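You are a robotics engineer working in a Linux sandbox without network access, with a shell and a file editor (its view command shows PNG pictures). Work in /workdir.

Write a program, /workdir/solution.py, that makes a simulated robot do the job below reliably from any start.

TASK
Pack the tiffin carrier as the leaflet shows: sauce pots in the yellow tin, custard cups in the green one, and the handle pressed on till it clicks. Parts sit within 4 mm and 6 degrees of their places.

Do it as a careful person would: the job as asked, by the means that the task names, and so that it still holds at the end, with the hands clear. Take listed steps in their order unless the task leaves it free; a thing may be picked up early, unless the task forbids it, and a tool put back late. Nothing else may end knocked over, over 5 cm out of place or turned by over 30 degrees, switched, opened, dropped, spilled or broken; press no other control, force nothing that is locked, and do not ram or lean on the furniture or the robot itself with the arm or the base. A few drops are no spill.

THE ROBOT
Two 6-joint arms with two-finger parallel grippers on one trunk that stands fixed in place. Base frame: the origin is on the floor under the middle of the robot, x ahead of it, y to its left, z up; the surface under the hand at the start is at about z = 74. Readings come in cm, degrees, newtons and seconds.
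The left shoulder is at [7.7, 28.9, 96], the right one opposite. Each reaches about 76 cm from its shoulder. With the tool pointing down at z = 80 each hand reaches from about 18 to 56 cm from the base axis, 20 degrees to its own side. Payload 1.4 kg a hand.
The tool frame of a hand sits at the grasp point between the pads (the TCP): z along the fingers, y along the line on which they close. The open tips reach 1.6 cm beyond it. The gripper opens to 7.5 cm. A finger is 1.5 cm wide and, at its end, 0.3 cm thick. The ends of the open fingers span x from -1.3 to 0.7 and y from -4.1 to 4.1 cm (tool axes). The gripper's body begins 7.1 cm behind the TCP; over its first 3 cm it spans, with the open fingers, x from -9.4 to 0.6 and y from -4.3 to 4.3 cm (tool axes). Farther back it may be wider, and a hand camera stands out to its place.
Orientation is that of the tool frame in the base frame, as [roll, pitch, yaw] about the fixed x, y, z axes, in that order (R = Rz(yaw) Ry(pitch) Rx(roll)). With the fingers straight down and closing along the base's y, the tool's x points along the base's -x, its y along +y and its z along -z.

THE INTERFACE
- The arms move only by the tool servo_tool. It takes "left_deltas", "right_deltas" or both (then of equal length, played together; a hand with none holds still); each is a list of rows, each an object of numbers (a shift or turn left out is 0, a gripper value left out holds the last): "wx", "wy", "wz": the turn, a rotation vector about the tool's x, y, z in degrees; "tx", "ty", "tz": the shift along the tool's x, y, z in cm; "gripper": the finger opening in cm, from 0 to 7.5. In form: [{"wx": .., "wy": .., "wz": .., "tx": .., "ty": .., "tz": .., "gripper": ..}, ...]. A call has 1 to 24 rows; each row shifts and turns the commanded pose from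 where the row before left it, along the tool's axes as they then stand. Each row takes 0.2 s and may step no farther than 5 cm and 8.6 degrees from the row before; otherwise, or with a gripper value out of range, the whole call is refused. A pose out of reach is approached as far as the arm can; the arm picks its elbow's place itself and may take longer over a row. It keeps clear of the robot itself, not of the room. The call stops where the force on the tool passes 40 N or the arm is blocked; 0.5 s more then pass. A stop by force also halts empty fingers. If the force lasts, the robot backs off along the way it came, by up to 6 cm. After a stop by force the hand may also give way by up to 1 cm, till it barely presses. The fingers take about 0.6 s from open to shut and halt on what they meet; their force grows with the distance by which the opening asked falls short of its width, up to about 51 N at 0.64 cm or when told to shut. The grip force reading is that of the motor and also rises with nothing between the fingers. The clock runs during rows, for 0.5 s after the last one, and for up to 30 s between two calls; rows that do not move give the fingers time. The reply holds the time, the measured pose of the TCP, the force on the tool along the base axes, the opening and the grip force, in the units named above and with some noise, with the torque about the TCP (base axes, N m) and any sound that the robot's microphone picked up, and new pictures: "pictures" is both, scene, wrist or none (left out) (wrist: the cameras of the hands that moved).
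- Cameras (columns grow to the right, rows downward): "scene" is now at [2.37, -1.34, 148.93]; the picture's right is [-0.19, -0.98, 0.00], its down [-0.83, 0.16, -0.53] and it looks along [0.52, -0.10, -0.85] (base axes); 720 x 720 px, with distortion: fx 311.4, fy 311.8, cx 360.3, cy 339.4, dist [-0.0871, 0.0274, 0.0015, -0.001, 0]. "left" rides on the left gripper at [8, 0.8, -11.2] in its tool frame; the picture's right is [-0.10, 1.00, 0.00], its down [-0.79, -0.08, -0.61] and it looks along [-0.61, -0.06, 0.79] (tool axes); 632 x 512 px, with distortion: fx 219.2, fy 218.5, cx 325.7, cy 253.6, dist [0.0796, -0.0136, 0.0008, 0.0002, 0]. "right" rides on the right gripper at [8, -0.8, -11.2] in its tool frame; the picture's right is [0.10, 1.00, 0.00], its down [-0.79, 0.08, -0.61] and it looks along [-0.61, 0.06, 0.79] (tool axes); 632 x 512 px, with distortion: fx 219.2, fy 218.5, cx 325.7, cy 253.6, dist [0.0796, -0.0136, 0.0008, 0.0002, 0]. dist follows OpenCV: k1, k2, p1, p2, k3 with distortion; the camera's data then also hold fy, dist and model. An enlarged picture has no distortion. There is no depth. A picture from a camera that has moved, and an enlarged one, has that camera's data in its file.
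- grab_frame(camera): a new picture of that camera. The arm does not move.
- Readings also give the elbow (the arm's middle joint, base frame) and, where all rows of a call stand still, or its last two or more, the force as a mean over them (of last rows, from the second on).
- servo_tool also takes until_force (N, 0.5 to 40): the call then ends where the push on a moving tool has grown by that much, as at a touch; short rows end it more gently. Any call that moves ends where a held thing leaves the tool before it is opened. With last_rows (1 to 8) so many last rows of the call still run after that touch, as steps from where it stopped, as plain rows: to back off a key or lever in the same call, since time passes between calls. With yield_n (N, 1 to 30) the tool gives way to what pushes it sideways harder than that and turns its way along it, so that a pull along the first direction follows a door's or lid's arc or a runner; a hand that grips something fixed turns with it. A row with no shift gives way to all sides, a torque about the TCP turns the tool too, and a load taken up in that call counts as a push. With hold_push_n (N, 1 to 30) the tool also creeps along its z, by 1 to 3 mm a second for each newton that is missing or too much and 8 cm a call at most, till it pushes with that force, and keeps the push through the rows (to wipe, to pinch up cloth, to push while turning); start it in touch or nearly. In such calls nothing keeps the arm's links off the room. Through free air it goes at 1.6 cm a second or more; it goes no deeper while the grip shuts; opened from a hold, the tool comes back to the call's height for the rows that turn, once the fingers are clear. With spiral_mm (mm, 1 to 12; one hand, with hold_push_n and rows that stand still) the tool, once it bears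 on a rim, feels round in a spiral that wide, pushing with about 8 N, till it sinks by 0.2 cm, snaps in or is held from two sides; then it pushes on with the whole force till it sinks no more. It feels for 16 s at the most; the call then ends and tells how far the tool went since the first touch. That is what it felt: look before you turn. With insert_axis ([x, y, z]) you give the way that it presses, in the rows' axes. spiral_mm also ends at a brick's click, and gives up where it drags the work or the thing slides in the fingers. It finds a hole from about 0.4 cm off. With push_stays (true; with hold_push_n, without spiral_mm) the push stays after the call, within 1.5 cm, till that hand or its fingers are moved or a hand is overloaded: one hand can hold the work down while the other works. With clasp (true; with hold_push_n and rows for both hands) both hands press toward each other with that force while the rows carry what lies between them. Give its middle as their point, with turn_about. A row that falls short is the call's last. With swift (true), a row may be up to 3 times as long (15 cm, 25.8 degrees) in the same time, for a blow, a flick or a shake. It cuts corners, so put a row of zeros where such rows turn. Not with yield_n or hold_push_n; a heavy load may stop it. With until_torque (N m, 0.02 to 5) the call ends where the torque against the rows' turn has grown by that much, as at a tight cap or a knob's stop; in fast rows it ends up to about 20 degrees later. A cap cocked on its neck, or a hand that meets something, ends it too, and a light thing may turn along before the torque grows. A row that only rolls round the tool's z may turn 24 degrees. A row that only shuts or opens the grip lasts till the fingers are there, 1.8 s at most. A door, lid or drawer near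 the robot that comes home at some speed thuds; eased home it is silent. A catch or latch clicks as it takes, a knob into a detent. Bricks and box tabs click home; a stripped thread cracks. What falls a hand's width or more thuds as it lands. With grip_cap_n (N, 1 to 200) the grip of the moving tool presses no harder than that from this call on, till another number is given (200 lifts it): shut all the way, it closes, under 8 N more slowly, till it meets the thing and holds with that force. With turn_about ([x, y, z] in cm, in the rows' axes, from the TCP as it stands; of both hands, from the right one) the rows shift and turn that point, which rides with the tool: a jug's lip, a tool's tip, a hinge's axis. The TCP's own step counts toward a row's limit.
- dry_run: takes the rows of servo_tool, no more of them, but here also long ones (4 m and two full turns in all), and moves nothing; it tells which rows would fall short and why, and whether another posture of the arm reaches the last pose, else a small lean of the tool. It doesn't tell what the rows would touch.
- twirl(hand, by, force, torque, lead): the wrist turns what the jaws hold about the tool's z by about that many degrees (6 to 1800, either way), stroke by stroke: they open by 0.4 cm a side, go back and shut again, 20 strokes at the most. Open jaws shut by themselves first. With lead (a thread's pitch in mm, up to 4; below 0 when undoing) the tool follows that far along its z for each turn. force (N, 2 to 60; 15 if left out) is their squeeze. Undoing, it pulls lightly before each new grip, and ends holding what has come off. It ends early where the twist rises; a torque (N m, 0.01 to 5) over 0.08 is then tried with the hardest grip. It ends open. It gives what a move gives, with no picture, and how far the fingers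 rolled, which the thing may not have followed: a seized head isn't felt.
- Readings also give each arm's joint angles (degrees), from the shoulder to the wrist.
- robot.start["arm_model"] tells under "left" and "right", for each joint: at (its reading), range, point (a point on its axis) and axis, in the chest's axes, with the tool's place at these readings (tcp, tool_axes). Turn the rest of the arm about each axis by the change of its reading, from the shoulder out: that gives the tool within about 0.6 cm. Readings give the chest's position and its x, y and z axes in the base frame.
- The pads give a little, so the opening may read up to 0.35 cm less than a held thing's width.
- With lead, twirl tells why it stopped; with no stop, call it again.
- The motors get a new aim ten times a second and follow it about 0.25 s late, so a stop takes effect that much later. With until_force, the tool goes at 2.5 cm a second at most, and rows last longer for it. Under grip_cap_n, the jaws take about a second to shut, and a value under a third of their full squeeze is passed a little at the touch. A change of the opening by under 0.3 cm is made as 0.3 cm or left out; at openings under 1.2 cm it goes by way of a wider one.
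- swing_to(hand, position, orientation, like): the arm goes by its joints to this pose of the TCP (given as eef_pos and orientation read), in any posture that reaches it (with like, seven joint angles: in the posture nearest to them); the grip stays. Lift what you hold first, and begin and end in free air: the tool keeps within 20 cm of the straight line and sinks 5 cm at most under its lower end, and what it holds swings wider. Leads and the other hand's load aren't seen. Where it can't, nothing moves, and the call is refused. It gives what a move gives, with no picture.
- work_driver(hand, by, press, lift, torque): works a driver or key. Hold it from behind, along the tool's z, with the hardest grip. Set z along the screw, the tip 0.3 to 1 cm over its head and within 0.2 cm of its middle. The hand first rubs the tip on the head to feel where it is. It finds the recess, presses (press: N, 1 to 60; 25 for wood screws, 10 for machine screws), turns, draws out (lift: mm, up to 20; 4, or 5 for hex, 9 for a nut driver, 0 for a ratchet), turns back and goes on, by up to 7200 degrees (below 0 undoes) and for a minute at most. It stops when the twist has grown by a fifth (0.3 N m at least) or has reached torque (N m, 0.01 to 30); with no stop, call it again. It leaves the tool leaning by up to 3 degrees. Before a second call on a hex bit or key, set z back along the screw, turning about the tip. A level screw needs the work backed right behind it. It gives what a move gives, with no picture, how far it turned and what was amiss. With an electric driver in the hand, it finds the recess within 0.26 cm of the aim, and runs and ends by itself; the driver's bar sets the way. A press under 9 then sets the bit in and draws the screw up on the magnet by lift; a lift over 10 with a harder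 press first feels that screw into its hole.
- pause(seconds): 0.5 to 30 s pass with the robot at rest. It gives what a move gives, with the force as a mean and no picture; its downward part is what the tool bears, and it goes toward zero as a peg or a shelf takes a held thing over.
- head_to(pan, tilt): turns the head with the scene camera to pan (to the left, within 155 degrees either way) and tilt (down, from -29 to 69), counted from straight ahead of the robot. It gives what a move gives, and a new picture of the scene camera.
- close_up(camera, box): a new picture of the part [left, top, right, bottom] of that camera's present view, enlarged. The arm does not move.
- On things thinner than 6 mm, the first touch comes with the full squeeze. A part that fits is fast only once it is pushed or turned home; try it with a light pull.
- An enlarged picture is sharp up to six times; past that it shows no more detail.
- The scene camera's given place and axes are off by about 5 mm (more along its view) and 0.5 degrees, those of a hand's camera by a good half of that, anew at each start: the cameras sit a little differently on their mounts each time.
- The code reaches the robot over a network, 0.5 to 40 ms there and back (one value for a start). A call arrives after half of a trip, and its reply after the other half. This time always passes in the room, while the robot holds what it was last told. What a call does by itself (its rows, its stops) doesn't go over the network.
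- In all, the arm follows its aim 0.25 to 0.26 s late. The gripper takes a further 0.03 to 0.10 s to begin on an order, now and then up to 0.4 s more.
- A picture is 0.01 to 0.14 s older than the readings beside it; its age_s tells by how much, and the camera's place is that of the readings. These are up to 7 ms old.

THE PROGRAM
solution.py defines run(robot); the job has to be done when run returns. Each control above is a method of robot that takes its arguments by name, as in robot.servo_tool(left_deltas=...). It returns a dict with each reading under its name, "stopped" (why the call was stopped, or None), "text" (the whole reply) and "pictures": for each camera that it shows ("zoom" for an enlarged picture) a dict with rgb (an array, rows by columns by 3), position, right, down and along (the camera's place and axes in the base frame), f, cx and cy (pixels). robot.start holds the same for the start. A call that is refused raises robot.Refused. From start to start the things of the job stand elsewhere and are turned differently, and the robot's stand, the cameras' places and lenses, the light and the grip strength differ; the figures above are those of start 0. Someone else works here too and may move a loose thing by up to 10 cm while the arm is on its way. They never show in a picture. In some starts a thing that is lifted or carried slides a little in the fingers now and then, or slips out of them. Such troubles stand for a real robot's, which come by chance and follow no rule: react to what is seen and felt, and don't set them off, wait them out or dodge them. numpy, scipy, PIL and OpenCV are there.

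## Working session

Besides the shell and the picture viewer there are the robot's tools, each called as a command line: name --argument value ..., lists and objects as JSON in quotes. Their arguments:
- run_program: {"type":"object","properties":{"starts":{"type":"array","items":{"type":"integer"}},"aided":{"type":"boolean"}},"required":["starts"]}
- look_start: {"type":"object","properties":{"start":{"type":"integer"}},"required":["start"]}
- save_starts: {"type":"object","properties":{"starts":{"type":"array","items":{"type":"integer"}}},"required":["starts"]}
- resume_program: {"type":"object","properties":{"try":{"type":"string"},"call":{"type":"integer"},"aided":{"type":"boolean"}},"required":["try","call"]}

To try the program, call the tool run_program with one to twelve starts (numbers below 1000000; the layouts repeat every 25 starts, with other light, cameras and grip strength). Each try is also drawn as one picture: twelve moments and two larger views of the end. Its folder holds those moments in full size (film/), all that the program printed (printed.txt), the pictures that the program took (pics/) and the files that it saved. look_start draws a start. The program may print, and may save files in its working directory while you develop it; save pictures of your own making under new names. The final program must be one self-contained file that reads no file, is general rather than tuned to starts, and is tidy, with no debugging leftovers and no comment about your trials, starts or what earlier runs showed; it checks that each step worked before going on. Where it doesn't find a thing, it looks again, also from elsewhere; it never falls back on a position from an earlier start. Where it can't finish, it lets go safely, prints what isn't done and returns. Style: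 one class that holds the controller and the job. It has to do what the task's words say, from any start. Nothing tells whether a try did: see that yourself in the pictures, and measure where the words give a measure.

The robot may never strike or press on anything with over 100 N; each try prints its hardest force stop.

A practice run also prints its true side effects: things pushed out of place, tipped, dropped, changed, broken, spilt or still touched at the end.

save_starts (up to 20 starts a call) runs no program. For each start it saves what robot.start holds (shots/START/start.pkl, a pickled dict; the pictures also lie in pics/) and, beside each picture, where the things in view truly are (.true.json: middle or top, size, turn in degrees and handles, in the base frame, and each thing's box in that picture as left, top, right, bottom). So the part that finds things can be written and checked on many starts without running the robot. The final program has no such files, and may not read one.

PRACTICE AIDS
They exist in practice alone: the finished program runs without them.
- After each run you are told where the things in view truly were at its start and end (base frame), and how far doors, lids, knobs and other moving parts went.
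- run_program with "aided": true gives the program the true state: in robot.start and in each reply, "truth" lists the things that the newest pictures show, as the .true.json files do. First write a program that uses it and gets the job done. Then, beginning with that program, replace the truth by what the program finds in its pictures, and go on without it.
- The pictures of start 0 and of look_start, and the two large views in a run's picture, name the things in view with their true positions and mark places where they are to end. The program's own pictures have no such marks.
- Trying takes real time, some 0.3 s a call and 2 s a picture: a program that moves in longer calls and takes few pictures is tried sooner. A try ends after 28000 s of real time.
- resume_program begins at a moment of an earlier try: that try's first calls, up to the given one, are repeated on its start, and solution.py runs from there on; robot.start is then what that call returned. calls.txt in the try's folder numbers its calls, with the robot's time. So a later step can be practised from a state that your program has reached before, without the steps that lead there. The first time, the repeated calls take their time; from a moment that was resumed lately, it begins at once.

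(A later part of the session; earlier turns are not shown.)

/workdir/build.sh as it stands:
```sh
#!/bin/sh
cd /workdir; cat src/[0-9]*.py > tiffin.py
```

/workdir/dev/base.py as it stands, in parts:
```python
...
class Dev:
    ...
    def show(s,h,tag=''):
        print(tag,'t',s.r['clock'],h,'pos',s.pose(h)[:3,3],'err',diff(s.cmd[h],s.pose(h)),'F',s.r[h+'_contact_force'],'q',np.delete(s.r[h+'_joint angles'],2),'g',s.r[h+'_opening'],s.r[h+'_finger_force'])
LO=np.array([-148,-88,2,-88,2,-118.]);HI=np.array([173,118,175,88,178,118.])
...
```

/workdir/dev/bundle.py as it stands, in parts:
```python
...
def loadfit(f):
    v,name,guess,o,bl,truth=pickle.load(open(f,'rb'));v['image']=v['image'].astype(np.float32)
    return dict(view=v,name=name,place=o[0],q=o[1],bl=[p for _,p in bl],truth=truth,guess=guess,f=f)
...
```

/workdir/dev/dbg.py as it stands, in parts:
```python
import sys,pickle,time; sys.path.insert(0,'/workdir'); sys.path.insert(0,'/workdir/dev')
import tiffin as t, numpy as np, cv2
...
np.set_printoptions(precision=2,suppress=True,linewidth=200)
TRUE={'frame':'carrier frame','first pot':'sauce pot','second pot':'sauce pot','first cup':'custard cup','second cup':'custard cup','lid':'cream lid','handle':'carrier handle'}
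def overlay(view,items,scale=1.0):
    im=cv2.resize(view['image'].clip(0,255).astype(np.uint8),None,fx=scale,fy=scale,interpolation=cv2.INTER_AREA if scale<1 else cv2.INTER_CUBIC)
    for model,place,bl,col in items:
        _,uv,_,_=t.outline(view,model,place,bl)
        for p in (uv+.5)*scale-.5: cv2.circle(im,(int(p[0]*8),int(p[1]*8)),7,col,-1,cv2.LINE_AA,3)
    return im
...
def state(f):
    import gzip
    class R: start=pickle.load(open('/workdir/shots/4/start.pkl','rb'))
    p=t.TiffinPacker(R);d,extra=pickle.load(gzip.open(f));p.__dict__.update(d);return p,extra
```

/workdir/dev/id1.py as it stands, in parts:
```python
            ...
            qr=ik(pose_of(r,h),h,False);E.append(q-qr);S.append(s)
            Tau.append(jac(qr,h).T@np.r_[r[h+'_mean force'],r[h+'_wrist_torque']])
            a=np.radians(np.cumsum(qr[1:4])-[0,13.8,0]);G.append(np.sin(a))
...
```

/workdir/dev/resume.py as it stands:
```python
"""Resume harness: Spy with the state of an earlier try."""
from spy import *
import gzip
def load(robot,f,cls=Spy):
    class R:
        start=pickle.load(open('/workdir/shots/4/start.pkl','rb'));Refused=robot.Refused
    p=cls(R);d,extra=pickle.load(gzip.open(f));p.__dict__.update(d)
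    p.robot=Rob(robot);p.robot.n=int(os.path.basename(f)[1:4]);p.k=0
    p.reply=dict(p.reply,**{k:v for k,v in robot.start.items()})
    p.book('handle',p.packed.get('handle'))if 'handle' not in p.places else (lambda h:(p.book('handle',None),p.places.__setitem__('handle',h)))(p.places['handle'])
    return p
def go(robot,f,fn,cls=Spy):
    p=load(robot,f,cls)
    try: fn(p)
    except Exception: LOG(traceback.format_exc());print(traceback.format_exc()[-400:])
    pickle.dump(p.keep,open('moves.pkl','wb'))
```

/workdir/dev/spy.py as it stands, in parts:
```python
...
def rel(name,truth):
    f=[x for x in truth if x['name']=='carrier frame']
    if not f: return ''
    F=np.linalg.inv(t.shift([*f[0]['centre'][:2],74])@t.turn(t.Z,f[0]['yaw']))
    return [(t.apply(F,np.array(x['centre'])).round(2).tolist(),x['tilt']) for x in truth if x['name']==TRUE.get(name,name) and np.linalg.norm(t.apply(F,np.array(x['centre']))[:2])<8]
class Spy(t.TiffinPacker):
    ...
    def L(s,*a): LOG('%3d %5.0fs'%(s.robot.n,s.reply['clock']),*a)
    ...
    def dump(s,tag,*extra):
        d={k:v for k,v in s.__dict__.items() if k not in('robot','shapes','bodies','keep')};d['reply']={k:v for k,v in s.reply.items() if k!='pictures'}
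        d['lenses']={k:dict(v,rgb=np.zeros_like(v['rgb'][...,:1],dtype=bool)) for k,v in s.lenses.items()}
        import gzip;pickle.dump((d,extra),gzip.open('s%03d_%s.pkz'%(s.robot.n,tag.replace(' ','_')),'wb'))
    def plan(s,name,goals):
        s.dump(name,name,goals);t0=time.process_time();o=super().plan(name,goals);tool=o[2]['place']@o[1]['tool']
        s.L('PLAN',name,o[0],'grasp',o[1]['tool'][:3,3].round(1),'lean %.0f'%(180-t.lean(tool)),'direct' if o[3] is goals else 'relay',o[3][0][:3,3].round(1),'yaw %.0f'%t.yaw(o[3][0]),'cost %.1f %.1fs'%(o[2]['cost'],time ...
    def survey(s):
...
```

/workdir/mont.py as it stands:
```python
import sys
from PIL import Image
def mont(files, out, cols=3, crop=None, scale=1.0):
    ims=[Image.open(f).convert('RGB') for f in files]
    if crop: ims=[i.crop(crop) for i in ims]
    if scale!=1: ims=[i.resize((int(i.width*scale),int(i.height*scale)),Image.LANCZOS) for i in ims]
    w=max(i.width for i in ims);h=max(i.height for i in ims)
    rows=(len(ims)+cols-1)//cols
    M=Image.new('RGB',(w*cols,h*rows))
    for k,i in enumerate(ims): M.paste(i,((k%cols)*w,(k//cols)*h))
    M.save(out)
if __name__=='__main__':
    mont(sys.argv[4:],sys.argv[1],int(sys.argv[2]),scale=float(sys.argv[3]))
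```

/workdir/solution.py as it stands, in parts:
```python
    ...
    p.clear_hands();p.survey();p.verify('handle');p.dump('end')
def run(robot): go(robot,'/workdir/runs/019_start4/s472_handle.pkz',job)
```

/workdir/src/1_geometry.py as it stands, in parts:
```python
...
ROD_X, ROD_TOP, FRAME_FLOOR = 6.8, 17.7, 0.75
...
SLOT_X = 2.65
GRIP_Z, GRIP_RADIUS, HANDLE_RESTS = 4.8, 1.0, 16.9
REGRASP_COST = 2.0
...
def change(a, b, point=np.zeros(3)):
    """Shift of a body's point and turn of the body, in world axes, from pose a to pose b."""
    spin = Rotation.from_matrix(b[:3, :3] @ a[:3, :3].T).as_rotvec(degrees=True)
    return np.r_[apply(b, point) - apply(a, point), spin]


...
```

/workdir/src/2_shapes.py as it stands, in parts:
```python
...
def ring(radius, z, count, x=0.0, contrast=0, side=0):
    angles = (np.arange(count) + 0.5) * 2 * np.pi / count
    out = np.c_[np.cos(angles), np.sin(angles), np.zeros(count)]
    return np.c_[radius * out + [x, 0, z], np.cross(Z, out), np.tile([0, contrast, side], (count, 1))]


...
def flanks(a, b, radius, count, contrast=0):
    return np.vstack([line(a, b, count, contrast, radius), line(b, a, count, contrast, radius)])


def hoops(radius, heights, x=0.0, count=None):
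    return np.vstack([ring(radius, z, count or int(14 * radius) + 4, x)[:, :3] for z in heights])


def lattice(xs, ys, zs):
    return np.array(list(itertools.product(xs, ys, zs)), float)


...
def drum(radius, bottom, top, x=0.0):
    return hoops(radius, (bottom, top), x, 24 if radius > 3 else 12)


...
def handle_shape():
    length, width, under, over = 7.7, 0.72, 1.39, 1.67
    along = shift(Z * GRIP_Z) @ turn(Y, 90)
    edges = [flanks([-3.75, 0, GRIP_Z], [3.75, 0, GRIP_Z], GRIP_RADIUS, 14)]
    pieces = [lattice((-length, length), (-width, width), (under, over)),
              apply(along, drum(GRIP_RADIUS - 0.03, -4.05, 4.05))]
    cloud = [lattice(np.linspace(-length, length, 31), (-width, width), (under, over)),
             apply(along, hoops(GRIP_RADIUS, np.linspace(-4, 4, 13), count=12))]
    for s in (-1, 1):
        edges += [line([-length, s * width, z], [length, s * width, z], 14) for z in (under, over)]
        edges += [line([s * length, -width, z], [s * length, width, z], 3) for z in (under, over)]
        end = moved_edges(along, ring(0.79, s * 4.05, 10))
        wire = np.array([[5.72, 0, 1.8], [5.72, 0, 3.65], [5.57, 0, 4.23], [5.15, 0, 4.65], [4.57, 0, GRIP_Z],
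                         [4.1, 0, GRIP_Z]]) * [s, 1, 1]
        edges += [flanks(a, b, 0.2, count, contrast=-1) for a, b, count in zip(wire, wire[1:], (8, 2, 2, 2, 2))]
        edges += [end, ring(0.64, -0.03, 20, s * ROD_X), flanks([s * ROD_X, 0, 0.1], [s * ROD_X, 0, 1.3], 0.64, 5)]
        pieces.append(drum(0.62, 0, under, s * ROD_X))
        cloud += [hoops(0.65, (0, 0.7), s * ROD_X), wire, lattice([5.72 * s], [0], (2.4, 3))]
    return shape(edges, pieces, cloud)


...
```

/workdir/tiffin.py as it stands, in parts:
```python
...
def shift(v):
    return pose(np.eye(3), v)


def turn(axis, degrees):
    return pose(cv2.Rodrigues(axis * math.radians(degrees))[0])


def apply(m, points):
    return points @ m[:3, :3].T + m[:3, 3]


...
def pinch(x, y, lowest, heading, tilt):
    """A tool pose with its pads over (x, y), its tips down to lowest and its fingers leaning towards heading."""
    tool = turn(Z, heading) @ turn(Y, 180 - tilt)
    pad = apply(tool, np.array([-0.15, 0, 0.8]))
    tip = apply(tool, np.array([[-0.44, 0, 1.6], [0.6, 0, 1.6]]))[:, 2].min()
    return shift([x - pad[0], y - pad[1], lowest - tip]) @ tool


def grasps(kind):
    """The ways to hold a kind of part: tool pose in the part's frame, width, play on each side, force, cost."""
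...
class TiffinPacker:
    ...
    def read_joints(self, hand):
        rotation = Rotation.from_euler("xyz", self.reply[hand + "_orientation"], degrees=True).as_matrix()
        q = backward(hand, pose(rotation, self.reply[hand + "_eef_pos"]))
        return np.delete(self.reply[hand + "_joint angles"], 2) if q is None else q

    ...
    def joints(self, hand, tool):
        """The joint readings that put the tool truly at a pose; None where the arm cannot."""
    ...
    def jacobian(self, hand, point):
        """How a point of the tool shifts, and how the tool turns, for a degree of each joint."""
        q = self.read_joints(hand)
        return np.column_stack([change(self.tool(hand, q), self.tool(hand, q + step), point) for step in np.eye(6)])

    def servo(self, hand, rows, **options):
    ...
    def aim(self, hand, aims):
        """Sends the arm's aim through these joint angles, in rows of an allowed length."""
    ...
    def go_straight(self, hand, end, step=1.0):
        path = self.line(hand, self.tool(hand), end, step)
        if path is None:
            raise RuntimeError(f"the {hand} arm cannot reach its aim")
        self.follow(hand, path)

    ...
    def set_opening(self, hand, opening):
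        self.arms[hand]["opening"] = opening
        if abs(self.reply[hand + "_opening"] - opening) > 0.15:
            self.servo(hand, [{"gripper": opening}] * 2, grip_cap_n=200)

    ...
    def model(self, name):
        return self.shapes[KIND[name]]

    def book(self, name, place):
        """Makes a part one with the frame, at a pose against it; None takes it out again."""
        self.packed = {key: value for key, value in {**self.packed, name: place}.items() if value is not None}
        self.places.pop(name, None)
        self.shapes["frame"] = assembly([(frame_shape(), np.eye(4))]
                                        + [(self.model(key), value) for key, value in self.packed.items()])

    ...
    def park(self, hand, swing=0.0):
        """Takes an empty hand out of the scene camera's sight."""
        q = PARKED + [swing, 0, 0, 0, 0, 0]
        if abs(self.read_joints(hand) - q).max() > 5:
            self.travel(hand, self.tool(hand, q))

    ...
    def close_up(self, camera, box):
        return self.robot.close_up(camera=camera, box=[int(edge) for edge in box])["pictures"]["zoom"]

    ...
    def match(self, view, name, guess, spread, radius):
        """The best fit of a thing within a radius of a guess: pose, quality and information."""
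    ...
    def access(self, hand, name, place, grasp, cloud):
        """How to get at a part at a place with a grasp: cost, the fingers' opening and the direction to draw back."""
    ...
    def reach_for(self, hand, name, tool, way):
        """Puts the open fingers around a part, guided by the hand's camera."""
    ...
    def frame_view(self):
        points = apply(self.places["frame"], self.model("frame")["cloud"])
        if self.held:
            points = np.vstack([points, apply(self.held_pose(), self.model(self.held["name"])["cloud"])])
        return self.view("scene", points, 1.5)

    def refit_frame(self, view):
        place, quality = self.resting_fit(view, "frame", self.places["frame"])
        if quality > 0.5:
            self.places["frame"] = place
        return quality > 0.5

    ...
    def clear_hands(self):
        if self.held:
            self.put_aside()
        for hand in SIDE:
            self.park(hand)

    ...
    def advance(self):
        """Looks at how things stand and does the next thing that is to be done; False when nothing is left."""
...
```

View /tmp/m.png

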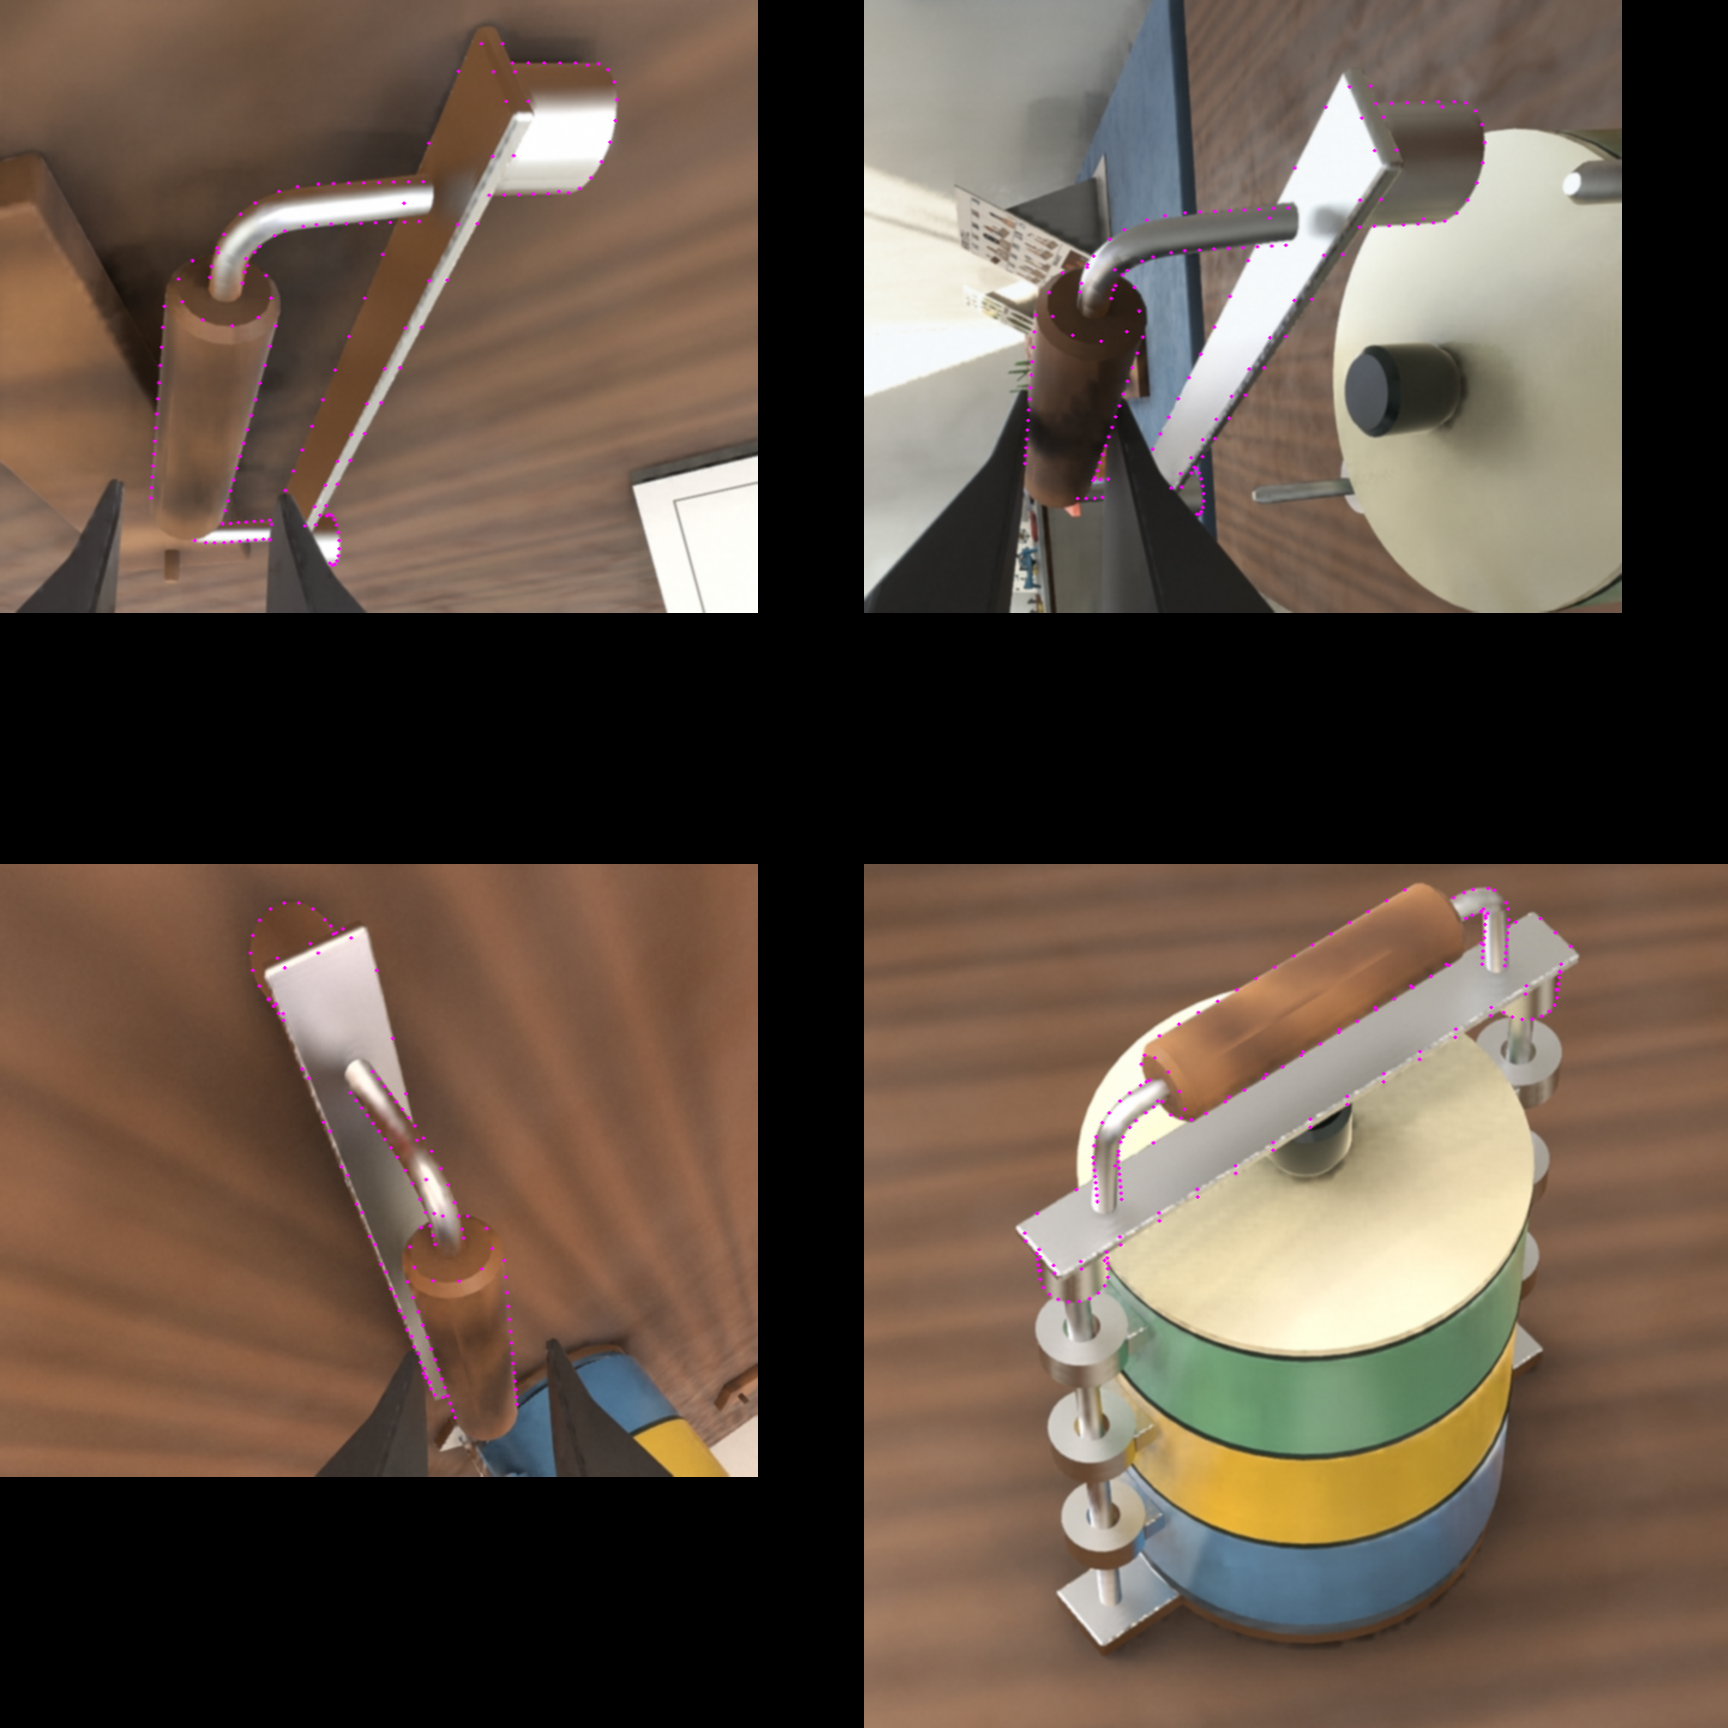

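```bash
cd /workdir; python3 - <<'EOF'
import re
s=open('src/2_shapes.py').read()
s=s.replace("length, width, under, over = 7.7, 0.72, 1.39, 1.67","length, width, under, over = 7.65, 0.85, 1.38, 1.68")
s=s.replace("ring(0.79, s * 4.05, 10))","ring(0.8, s * 4.03, 10))")
s=s.replace("""        wire = np.array([[5.72, 0, 1.8], [5.72, 0, 3.65], [5.57, 0, 4.23], [5.15, 0, 4.65], [4.57, 0, GRIP_Z],
                         [4.1, 0, GRIP_Z]]) * [s, 1, 1]
        edges += [flanks(a, b, 0.2, count, contrast=-1) for a, b, count in zip(wire, wire[1:], (8, 2, 2, 2, 2))]
        edges += [end, ring(0.64, -0.03, 20, s * ROD_X), flanks([s * ROD_X, 0, 0.1], [s * ROD_X, 0, 1.3], 0.64, 5)]
        pieces.append(drum(0.62, 0, under, s * ROD_X))
        cloud += [hoops(0.65, (0, 0.7), s * ROD_X), wire, lattice([5.72 * s], [0], (2.4, 3))]
""","""        wire = np.array([[5.67, 0, 1.8], [5.67, 0, 3.66], [5.52, 0, 4.2], [5.12, 0, 4.6], [4.58, 0, GRIP_Z],
                         [4.1, 0, GRIP_Z]]) * [s, 1, 1]
        edges += [flanks(a, b, 0.26, count) for a, b, count in zip(wire, wire[1:], (8, 2, 2, 2, 2))]
        edges += [end, ring(0.79, -0.02, 20, s * ROD_X), flanks([s * ROD_X, 0, 0.15], [s * ROD_X, 0, 1.3], 0.79, 5)]
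        pieces.append(drum(0.76, 0, under, s * ROD_X))
        cloud += [hoops(0.8, (0, 0.7), s * ROD_X), wire, lattice([5.67 * s], [0], (2.4, 3))]
""")
open('src/2_shapes.py','w').write(s)
s=open('src/1_geometry.py').read()
s=s.replace("GRIP_Z, GRIP_RADIUS, HANDLE_RESTS = 4.8, 1.0, 16.9","GRIP_Z, GRIP_RADIUS, HANDLE_RESTS = 4.75, 1.0, 16.4")
open('src/1_geometry.py','w').write(s)
EOF
./build.sh; cat > /tmp/a.py <<'EOF'
import sys; sys.path.insert(0,'/workdir/dev')
from bundle import *
p,_=state('runs/019_start4/s472_handle.pkz');p.book('handle',None)
print({k:t.change(np.eye(4),v).round(2) for k,v in p.packed.items()})
o=loadfit('runs/020_start4/f021.pkl')
cv2.imwrite('/tmp/a.png',overlay(o['view'],[(p.model('frame'),o['place'],[],(255,0,255))],2.0)[...,::-1])
o=loadfit('runs/020_start4/f018.pkl')
cv2.imwrite('/tmp/b.png',overlay(o['view'],[(p.model('frame'),o['place'],[],(255,0,255))],1.42)[...,::-1])
EOF
python3 /tmp/a.py; python3 mont.py /tmp/m.png 2 0.8 /tmp/a.png /tmp/b.png
```

```text
{'blue tin': array([ 0.04,  0.02,  0.75,  0.  ,  0.  , -0.07]), 'yellow tin': array([ 0.03,  0.04,  5.25,  0.  ,  0.  , -0.25]), 'first pot': array([-2.63,  0.02,  6.05,  0.  ,  0.  , -0.25]), 'second pot': array([  2.84,  -0.07,   6.05,   0.  ,   0.  , 179.74]), 'green tin': array([ 0.07, -0.03,  9.75,  0.  ,  0.  , -0.02]), 'first cup': array([  2.5 ,   0.21,  10.55,   0.  ,   0.  , 179.98]), 'second cup': array([-2.5 , -0.19, 10.55,  0.  ,  0.  , -0.02]), 'lid': array([ -0.16,  -0.2 ,  14.25,   0.  ,   0.  , 105.02])}
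```

View /tmp/m.png

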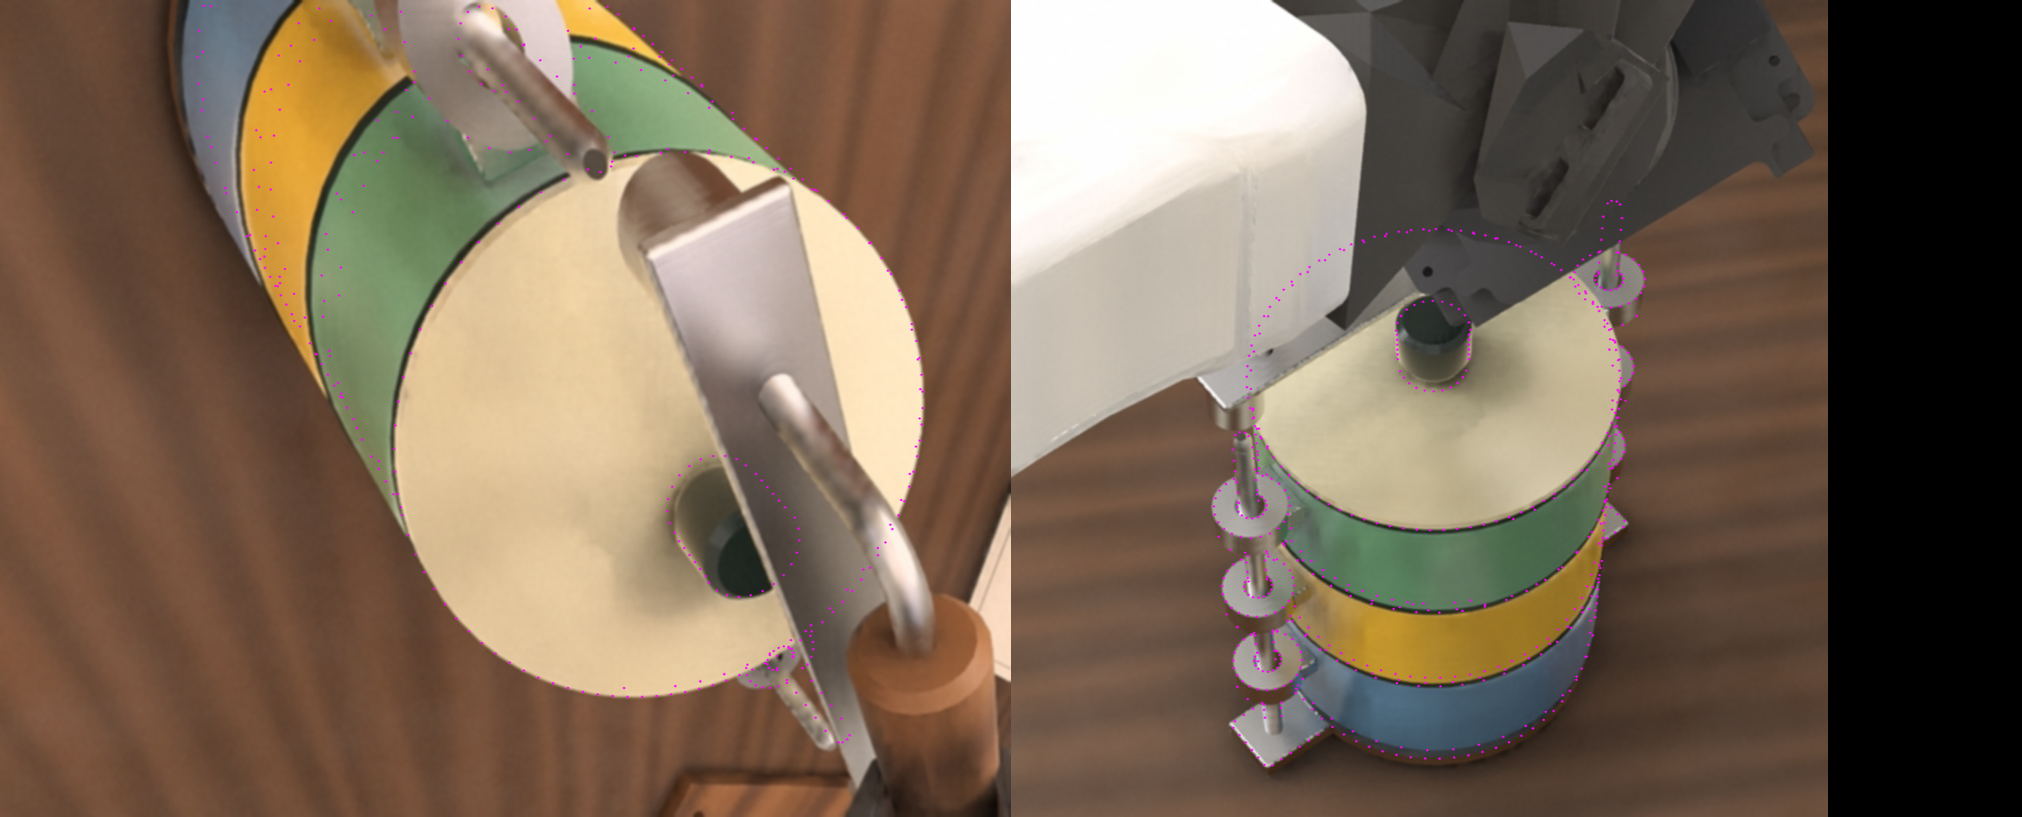

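```bash
cd /workdir; ls runs/020_start4/*.pkz; tail -3 runs/020_start4/calls.txt; cat > solution.py <<'EOF'
import sys; sys.path.insert(0,'/workdir/dev')
from resume import *
from tiffin import *
KP=np.array([45,27,70,6,6,4.5])
def job(p):
    name='handle';p.places[name]=p.places['frame']@shift(Z*HANDLE_RESTS)
    view=p.frame_view();p.refit_frame(view);pl,q,_=p.match(view,name,p.places[name],[.3,.3,.5,2,2,2],.8)
    p.L('handle rel',change(np.eye(4),inv(p.places['frame'])@pl).round(2))
    p.places[name]=pl
    gl=[g for g in grasps('handle')]
    hand='right';best=[]
    cloud=p.cloud(name)
    for roll in (-20,-10,0,10,20):
      for tilt in (0,8,15):
        g=dict(tool=shift(Z * GRIP_Z) @ turn(X, roll) @ pinch(0, 0, -0.6, 0, tilt),width=2.0,play=.6,force=200,cost=0)
        for ang in (0,180):
            w=p.access(hand,name,pl@turn(Z,ang),g,cloud)
            if w['cost']<1e9:
                tool=w['place']@g['tool'];q=p.joints(hand,tool);pt=apply(inv(tool),apply(pl,Z*GRIP_Z))
                J=np.column_stack([change(p.tool(hand,q),p.tool(hand,q+s),pt) for s in np.eye(6)])
                arm=J[2]*57.3;dq=np.degrees(-arm/100*20/KP)
                p.L(roll,tilt,ang,'cost %.1f'%w['cost'],q.round(0),'dq20',dq.round(1));best.append((norm(dq[3:])+w['cost'],g,w))
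    _,g,w=min(best,key=lambda e:e[0])
    p.reach_for(hand,name,w['place']@g['tool'],w)
    p.servo(hand,[{"gripper":0},{},{}],grip_cap_n=200)
    p.dump('gripped')
    q0=p.read_joints(hand);t0=p.tool(hand);pt=apply(inv(t0),apply(pl,Z*GRIP_Z));J=p.jacobian(hand,pt)
    aim0=p.arms[hand]['aim'].copy();dq=np.degrees(-J[2]*57.3/100/KP)
    def show(F):
        r=p.reply;p.L('F',F,'moved',change(t0,p.tool(hand),pt).round(2),'dq',(p.read_joints(hand)-q0).round(1),'force',r[hand+'_contact_force'],'tq',r[hand+'_wrist_torque'],[x['centre'] for x in p.robot.truth if x['name'] in('carrier handle','carrier frame')])
    show(0)
    for F in (3,6,9,12,15,18,21,24,27,30):
        p.aim(hand,[aim0+dq*(F-2),aim0+dq*(F-1),aim0+dq*F]);p.close_up('scene',[300,300,420,420]);show(F)
        if 'click' in p.reply['text']: print(p.reply['text']);break
    p.aim(hand,[aim0+dq*f for f in np.linspace(F,0,8)]);show(0)
    p.set_opening(hand,3.2);p.go_straight(hand,shift(Z*4)@p.tool(hand),.6);p.park(hand)
    view=p.frame_view();p.refit_frame(view);pl,q,_=p.match(view,name,p.places[name],[.3,.3,.5,2,2,2],.8)
    p.L('handle rel',change(np.eye(4),inv(p.places['frame'])@pl).round(2),rel(name,p.robot.truth))
def run(robot): go(robot,'/workdir/runs/020_start4/s542_end.pkz',job)
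EOF
```

```text
runs/020_start4/s474_handle.pkz
runs/020_start4/s490_trouble.pkz
runs/020_start4/s504_handle.pkz
runs/020_start4/s542_end.pkz
540 659.2 s close_up
541 659.2 s close_up
542 659.4 s close_up
```

resume_program --try "020_start4" --call 542 --aided true

```text
start 4: the program ran to its end; ended at 667 s after 4 calls; force stops 0; side effects: none; picture: runs/021_start4/film.png
truly, at the start (base frame, cm): carrier frame middle [46.9, -10.3, 82.8], turned -89.0 degrees; blue tin middle [37.0, 9.6, 76.5], turned 168.0 degrees; yellow tin middle [31.2, -10.1, 76.5], turned 78.0 degrees; green tin middle [39.0, -29.0, 76.5], turned -90.0 degrees; sauce pot middle [54.9, 8.6, 75.4], turned -6.0 degrees; sauce pot middle [51.4, 20.6, 75.4], turned -91.0 degrees; custard cup middle [33.6, -42.6, 75.3], turned 132.0 degrees; custard cup middle [35.3, -50.8, 75.3], turned -77.0 degrees; cream lid middle [62.8, -10.5, 75.6], turned -23.0 degrees; carrier handle middle [61.2, -37.5, 75.7], turned -45.0 degrees; peg board middle [60.8, -43.3, 75.1], turned -114.0 degrees
truly, at the end (base frame, cm): carrier frame middle [45.8, -10.1, 82.8], turned -64.0 degrees; blue tin middle [45.9, -10.1, 77.3], turned 116.0 degrees; yellow tin middle [45.9, -10.1, 81.8], turned 116.0 degrees; green tin middle [45.9, -10.1, 86.3], turned -64.0 degrees; cream lid middle [45.9, -10.1, 89.7], turned -27.0 degrees; carrier handle middle [48.9, 9.5, 74.9], turned 64.0 degrees; leaflet middle [81.9, -11.5, 87.3], turned -89.0 degrees; peg board middle [60.8, -43.3, 75.1], turned -114.0 degrees
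ck (most recent call last):
  File "/workdir/dev/resume.py", line 14, in go
    try: fn(p)
         ~~^^^
  File "solution.py", line 24, in job
    p.reach_for(hand,name,w['place']@g['tool'],w)
    ~~~~~~~~~~~^^^^^^^^^^^^^^^^^^^^^^^^^^^^^^^^^^
  File "/workdir/tiffin.py", line 1242, in reach_for
    raise RuntimeError(f"the {name} is not where it was")
RuntimeError: the handle is not where it was
```

```bash
cd /workdir; cat runs/021_start4/log.txt | cut -c1-260
```

```text
543   660s   fit#1 scene frame q0.60 d [-0.   -0.    0.    0.02  0.02  0.  ]  [-0.2 -0.5  0. ] 0
543   660s   fit#2 scene handle q0.17 d [-0.25  0.89 -0.62 -0.66 -0.1  -0.34]  [ -3.5 -19.2  17.7] 52
543   660s handle rel [-0.88  0.16 15.77 -0.2  -0.65 -0.34]
543   660s -20 0 180 cost 0.2 [ 34.  21.  88.  50.  92. -82.] dq20 [-0.  17.7  5.3 14.2 -9.8  3.6]
543   660s -20 8 180 cost 0.3 [ 31.  20.  89.  50.  83. -85.] dq20 [-0.  17.8  5.5 15.8 -4.8  3.7]
543   660s -20 15 180 cost 0.4 [ 27.  19.  89.  50.  74. -88.] dq20 [-0.  17.9  5.5 16.2 -0.3  3.7]
543   660s -10 0 180 cost 0.2 [ 34.  31.  72.  66.  90. -82.] dq20 [-0.  17.7  4.7  6.3 -9.4  1.8]
543   660s -10 8 180 cost 0.3 [ 30.  30.  72.  66.  82. -85.] dq20 [-0.  17.8  4.8  7.6 -4.5  1.8]
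543   660s -10 15 180 cost 0.3 [ 27.  29.  72.  67.  74. -88.] dq20 [-0.  17.9  4.8  7.9 -0.1  1.8]
543   660s 10 0 0 cost 0.3 [22. 30. 73. 66. 88. 86.] dq20 [-0.  17.8  4.7  7.1  7.7 -1.8]
543   660s 10 8 0 cost 0.3 [25. 29. 72. 67. 97. 90.] dq20 [-0.  17.8  4.8  7.8  2.7 -1.9]
543   660s 10 15 0 cost 0.4 [ 28.  30.  72.  68. 104.  93.] dq20 [-0.  17.9  4.8  7.6 -1.8 -1.9]
543   660s 20 0 0 cost 0.3 [22. 20. 89. 49. 88. 86.] dq20 [-0.  17.8  5.4 15.2  7.7 -3.6]
543   660s 20 8 0 cost 0.3 [25. 19. 89. 50. 97. 90.] dq20 [-0.  17.8  5.5 16.   2.6 -3.7]
543   660s 20 15 0 cost 0.4 [ 29.  20.  89.  51. 105.  93.] dq20 [-0.  17.9  5.5 15.9 -2.  -3.7]
545   667s   travel right [45.1 -9.4 99.5] rest [ 0.5  0.4  0.9  0.6 -1.1 -0.4] q [ 28.  30.  64.  77. 104.  92.]
546   667s   fit#3 hand handle q0.30 d [-1.15  0.16 -1.11  0.57  0.11 -0.08] 
Traceback (most recent call last):
  File "/workdir/dev/resume.py", line 14, in go
    try: fn(p)
         ~~^^^
  File "solution.py", line 24, in job
    p.reach_for(hand,name,w['place']@g['tool'],w)
    ~~~~~~~~~~~^^^^^^^^^^^^^^^^^^^^^^^^^^^^^^^^^^
  File "/workdir/tiffin.py", line 1242, in reach_for
    raise RuntimeError(f"the {name} is not where it was")
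RuntimeError: the handle is not where it was
```

```bash
cd /workdir; python3 - <<'EOF'
s=open('solution.py').read()
s=s.replace("    name='handle';p.places[name]=p.places['frame']@shift(Z*HANDLE_RESTS)","    p.KEEP=1;p.advance();p.clear_hands();p.dump('rests')\n    name='handle';p.places[name]=p.places['frame']@shift(Z*HANDLE_RESTS)")
s=s.replace("020_start4/s542_end","019_start4/s472_handle").replace("p.L(roll,tilt,ang,'cost %.1f'%w['cost'],q.round(0),'dq20',dq.round(1));","").replace("(-20,-10,0,10,20)","(-10,-5,0,5,10)")
open('solution.py','w').write(s)
EOF
```

```text
(no output)
```

resume_program --try "019_start4" --call 472 --aided true

```text
start 4: the program ran to its end; ended at 630 s after 55 calls; force stops 0; side effects: pinto handle is still touched; picture: runs/022_start4/film.png
truly, at the start (base frame, cm): carrier frame middle [46.9, -10.3, 82.8], turned -89.0 degrees; blue tin middle [37.0, 9.6, 76.5], turned 168.0 degrees; yellow tin middle [31.2, -10.1, 76.5], turned 78.0 degrees; green tin middle [39.0, -29.0, 76.5], turned -90.0 degrees; sauce pot middle [54.9, 8.6, 75.4], turned -6.0 degrees; sauce pot middle [51.4, 20.6, 75.4], turned -91.0 degrees; custard cup middle [33.6, -42.6, 75.3], turned 132.0 degrees; custard cup middle [35.3, -50.8, 75.3], turned -77.0 degrees; cream lid middle [62.8, -10.5, 75.6], turned -23.0 degrees; carrier handle middle [61.2, -37.5, 75.7], turned -45.0 degrees; peg board middle [60.8, -43.3, 75.1], turned -114.0 degrees
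truly, at the end (base frame, cm): carrier frame middle [45.8, -10.1, 82.8], turned -64.0 degrees; blue tin middle [45.9, -10.1, 77.3], turned 116.0 degrees; yellow tin middle [45.9, -10.1, 81.8], turned 116.0 degrees; green tin middle [45.9, -10.1, 86.3], turned -64.0 degrees; cream lid middle [45.9, -10.1, 89.7], turned -28.0 degrees; carrier handle middle [45.8, -10.1, 93.2], turned 116.0 degrees; leaflet middle [81.9, -11.5, 87.3], turned -89.0 degrees; peg board middle [60.8, -43.3, 75.1], turned -114.0 degrees
~~~~^^^^^^^^^^^^^^^^^^^^^^^^^^^^^^^^^^^^^^^^^^^^^^
  File "/workdir/tiffin.py", line 600, in aim
    self.servo(hand, rows)
    ~~~~~~~~~~^^^^^^^^^^^^
  File "/workdir/tiffin.py", line 586, in servo
    raise RuntimeError(f"the {hand} arm was stopped: {trouble}")
RuntimeError: the right arm was stopped: stopped in row 4 (right hand): the arm was blocked; the commanded pose is now the measured one
```

```bash
cd /workdir; cat runs/022_start4/log.txt | grep -v " err "| cut -c1-260
```

```text
474   555s SURVEY missing [] table 73.94 frame [-0.2 -0.5  0. ] 0; handle [-0.4 -0.5  0. ] -0
474   555s PLAN handle right grasp [-0.5  1.1  4.9] lean 35 direct [ 45.7 -10.6  90.4] yaw -64 cost 7.0 4.7s
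477   568s   travel right [ 59.  -38.9  81.1] rest [ 0.5  0.3 -0.2 -0.4 -0.6 -0.1] q [ -7.  48.  78.  25. 106.  34.]
478   568s   fit#1 hand handle q0.80 d [ 0.22  0.22  0.32 -1.49 -0.1   0.  ] 
479   569s   settle 1 from [ 0.72  0.57 -1.84 -1.47 -0.9   0.09] to [-0.17 -0.05 -0.12  0.01  0.47 -0.03] fr [1.  1.2 0.7 1.  1.2 1.2]
480   569s   fit#2 hand handle q0.79 d [ 0.02 -0.02 -0.03 -0.48 -0.05 -0.16] 
481   570s   straight rest [-0.23  0.1  -0.22  0.15  0.46  0.05] open 3.2 grip 0.0
482   570s   fit#3 hand handle q0.77 d [-0.02  0.02 -0.01 -0.15  0.08  0.04] 
483   572s   settle 1 from [-0.25  0.12 -0.63  0.09  0.51  0.08] to [-0.08 -0.01 -0.01 -0.37 -0.03 -0.06] fr [1.  1.2 0.7 1.  1.1 1.2]
485   575s   straight rest [ 0.48 -0.22  0.93 -0.23 -1.36 -0.14] open 1.87 grip 53.1
486   575s   fit#4 hand handle q0.69 d [ 0.06  0.05 -0.01  0.15  0.13 -0.01] 
488   585s   travel right [ 45.  -11.5  97.8] rest [ 0.2  0.2 -0.2  0.3 -0.6  0.1] q [ 16.   4. 149. -52.  49. -93.]
489   585s   fit#5 scene frame q0.63 d [-0.09 -0.03  0.01  0.02  0.03 -0.08]  [-0.2 -0.6  0. ] 0
490   585s   fit#6 hand handle q0.68 d [ 0.   -0.01  0.01 -0.29  0.46  0.18] 
491   585s   fit#7 hand frame q0.41 d [-0.13 -0.16 -0.25  0.16  0.27  0.15] 
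491   585s   fit#8 scene handle q0.76 d [ 0.24  0.01  0.08  0.15  0.4  -0.1 ]  [-0.3 -0.5 -0.3] 0
492   585s   fit#9 scene frame q0.62 d [ 0.01  0.01 -0.01  0.01 -0.01 -0.03]  [-0.2 -0.5  0. ] 0
493   585s   fit#10 hand handle q0.69 d [-0.   -0.    0.    0.08 -0.17 -0.05] 
494   585s   fit#11 hand frame q0.45 d [-0.22  0.06 -0.2  -0.24  0.09  0.57] 
494   585s   fit#12 scene handle q0.77 d [ 0.14  0.03  0.21  0.08 -0.13  0.06]  [-0.2 -0.5  0. ] 0
500   592s   settle 6 from [-0.19  0.12 -1.15  0.31 -0.86 -0.08] to [-0.07 -0.03 -0.01  1.12 -1.27 -0.26] fr [1.  1.2 0.7 1.  1.  1.4]
501   592s   fit#13 scene frame q0.63 d [0.02 0.01 0.   0.01 0.   0.07]  [-0.2 -0.5  0. ] 0
502   592s   fit#14 hand handle q0.69 d [-0.   -0.   -0.   -0.05  0.1   0.09] 
503   592s   fit#15 hand frame q0.46 d [-0.02  0.22  0.04  0.19  0.08  0.23] 
503   592s   fit#16 scene handle q0.80 d [ 0.1   0.01 -0.14 -0.04  0.25 -0.01]  [-0.2 -0.5 -0. ] 1
504   595s   straight rest [ 0.04 -0.07 -1.03 -0.48  1.81 -0.23] open 1.87 grip 53.5
506   600s   straight rest [-0.35 -0.24 -0.55 -0.05  0.91 -0.08] open 3.17 grip 0.0
508   609s   travel right [ 20.9 -45.4 107.3] rest [-0.3  0.2  0.6 -0.6 -0.6 -0.4] q [-45. -13.  95.  81.  90.  -0.]
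509   609s   fit#17 scene frame q0.63 d [-0.01 -0.   -0.02 -0.03 -0.08 -0.3 ]  [-0.2 -0.5 -0. ] -0
509   609s   fit#18 scene handle q0.77 d [-0.15 -0.01  0.1   0.17  0.5   0.21]  [-0.3 -0.5  0. ] 0
509   609s handle rel [-0.07 -0.14 16.52 -0.43  0.44  0.52]
511   618s   travel right [ 45.5 -11.  100.2] rest [ 0.1  0.3 -0.5  0.1  0.6  0.5] q [ 26.  30.  59.  80.  74. -91.]
512   618s   fit#19 hand handle q0.78 d [-0.09  0.25 -0.18  0.12 -1.62 -0.79] 
513   619s   settle 1 from [-0.1   0.46 -2.52  0.55  0.32  0.13] to [-0.1   0.04 -0.24  0.02  0.25  0.1 ] fr [1.  1.2 0.7 1.  1.  1.4]
514   619s   fit#20 hand handle q0.80 d [-0.    0.   -0.04 -0.78 -0.23 -0.27] 
515   621s   straight rest [-0.06  0.04 -0.03 -0.01  0.07 -0.11] open 3.17 grip 0.2
516   621s   fit#21 hand handle q0.80 d [ 0.07  0.02 -0.01 -0.61 -0.64 -0.2 ] 
517   622s   settle 1 from [-0.01  0.05 -0.39 -0.11 -0.15 -0.19] to [ 0.    0.    0.15  0.12 -0.78 -0.08] fr [1.  1.2 0.7 1.  1.  1.4]
518   623s F 0 moved [0. 0. 0. 0. 0. 0.] dq [0. 0. 0. 0. 0. 0.] force [2.4, -0.6, 3.9] tq [0.04, 0.08, 0.03] [[45.8, -10.1, 82.8], [45.8, -10.1, 93.3]]
520   624s F 3 moved [-0.04  0.02 -0.18 -0.09  0.17 -0.05] dq [ 0.1  0.1  0.2 -0.2  0.   0.1] force [-3.1, -2.1, 7.7] tq [0.02, 0.12, 0.07] [[45.8, -10.1, 82.8], [45.8, -10.1, 93.3]]
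522   626s F 6 moved [-0.02  0.02 -0.32 -0.37  0.67 -0.18] dq [ 0.1  0.8 -0.6  0.5  0.1  0.3] force [-6.7, -4.6, 13.3] tq [0.16, -0.11, 0.06] [[45.8, -10.1, 82.8], [45.8, -10.0, 93.3]]
   TEXT heard: snap
524   627s F 9 moved [-0.07 -0.02 -0.54 -0.83  1.52 -0.31] dq [ 0.1  1.7 -1.5  1.5  0.1  0.4] force [-6.8, -3.8, 21.6] tq [0.19, -0.03, 0.07] [[45.8, -10.1, 82.8], [45.8, -10.0, 93.2]]
526   628s F 12 moved [-0.27 -0.11 -1.24 -1.37  2.54 -0.38] dq [ 0.1  2.3 -1.1  1.5  0.2  0.5] force [-6.0, -3.2, 25.5] tq [0.21, -0.1, 0.21] [[45.8, -10.1, 82.8], [45.8, -10.0, 93.2]]
Traceback (most recent call last):
  File "/workdir/dev/resume.py", line 14, in go
    try: fn(p)
         ~~^^^
  File "solution.py", line 34, in job
    p.aim(hand,[aim0+dq*(F-2),aim0+dq*(F-1),aim0+dq*F]);p.close_up('scene',[300,300,420,420]);show(F)
    ~~~~~^^^^^^^^^^^^^^^^^^^^^^^^^^^^^^^^^^^^^^^^^^^^^^
  File "/workdir/tiffin.py", line 600, in aim
    self.servo(hand, rows)
    ~~~~~~~~~~^^^^^^^^^^^^
  File "/workdir/tiffin.py", line 586, in servo
    raise RuntimeError(f"the {hand} arm was stopped: {trouble}")
RuntimeError: the right arm was stopped: stopped in row 4 (right hand): the arm was blocked; the commanded pose is now the measured one
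```

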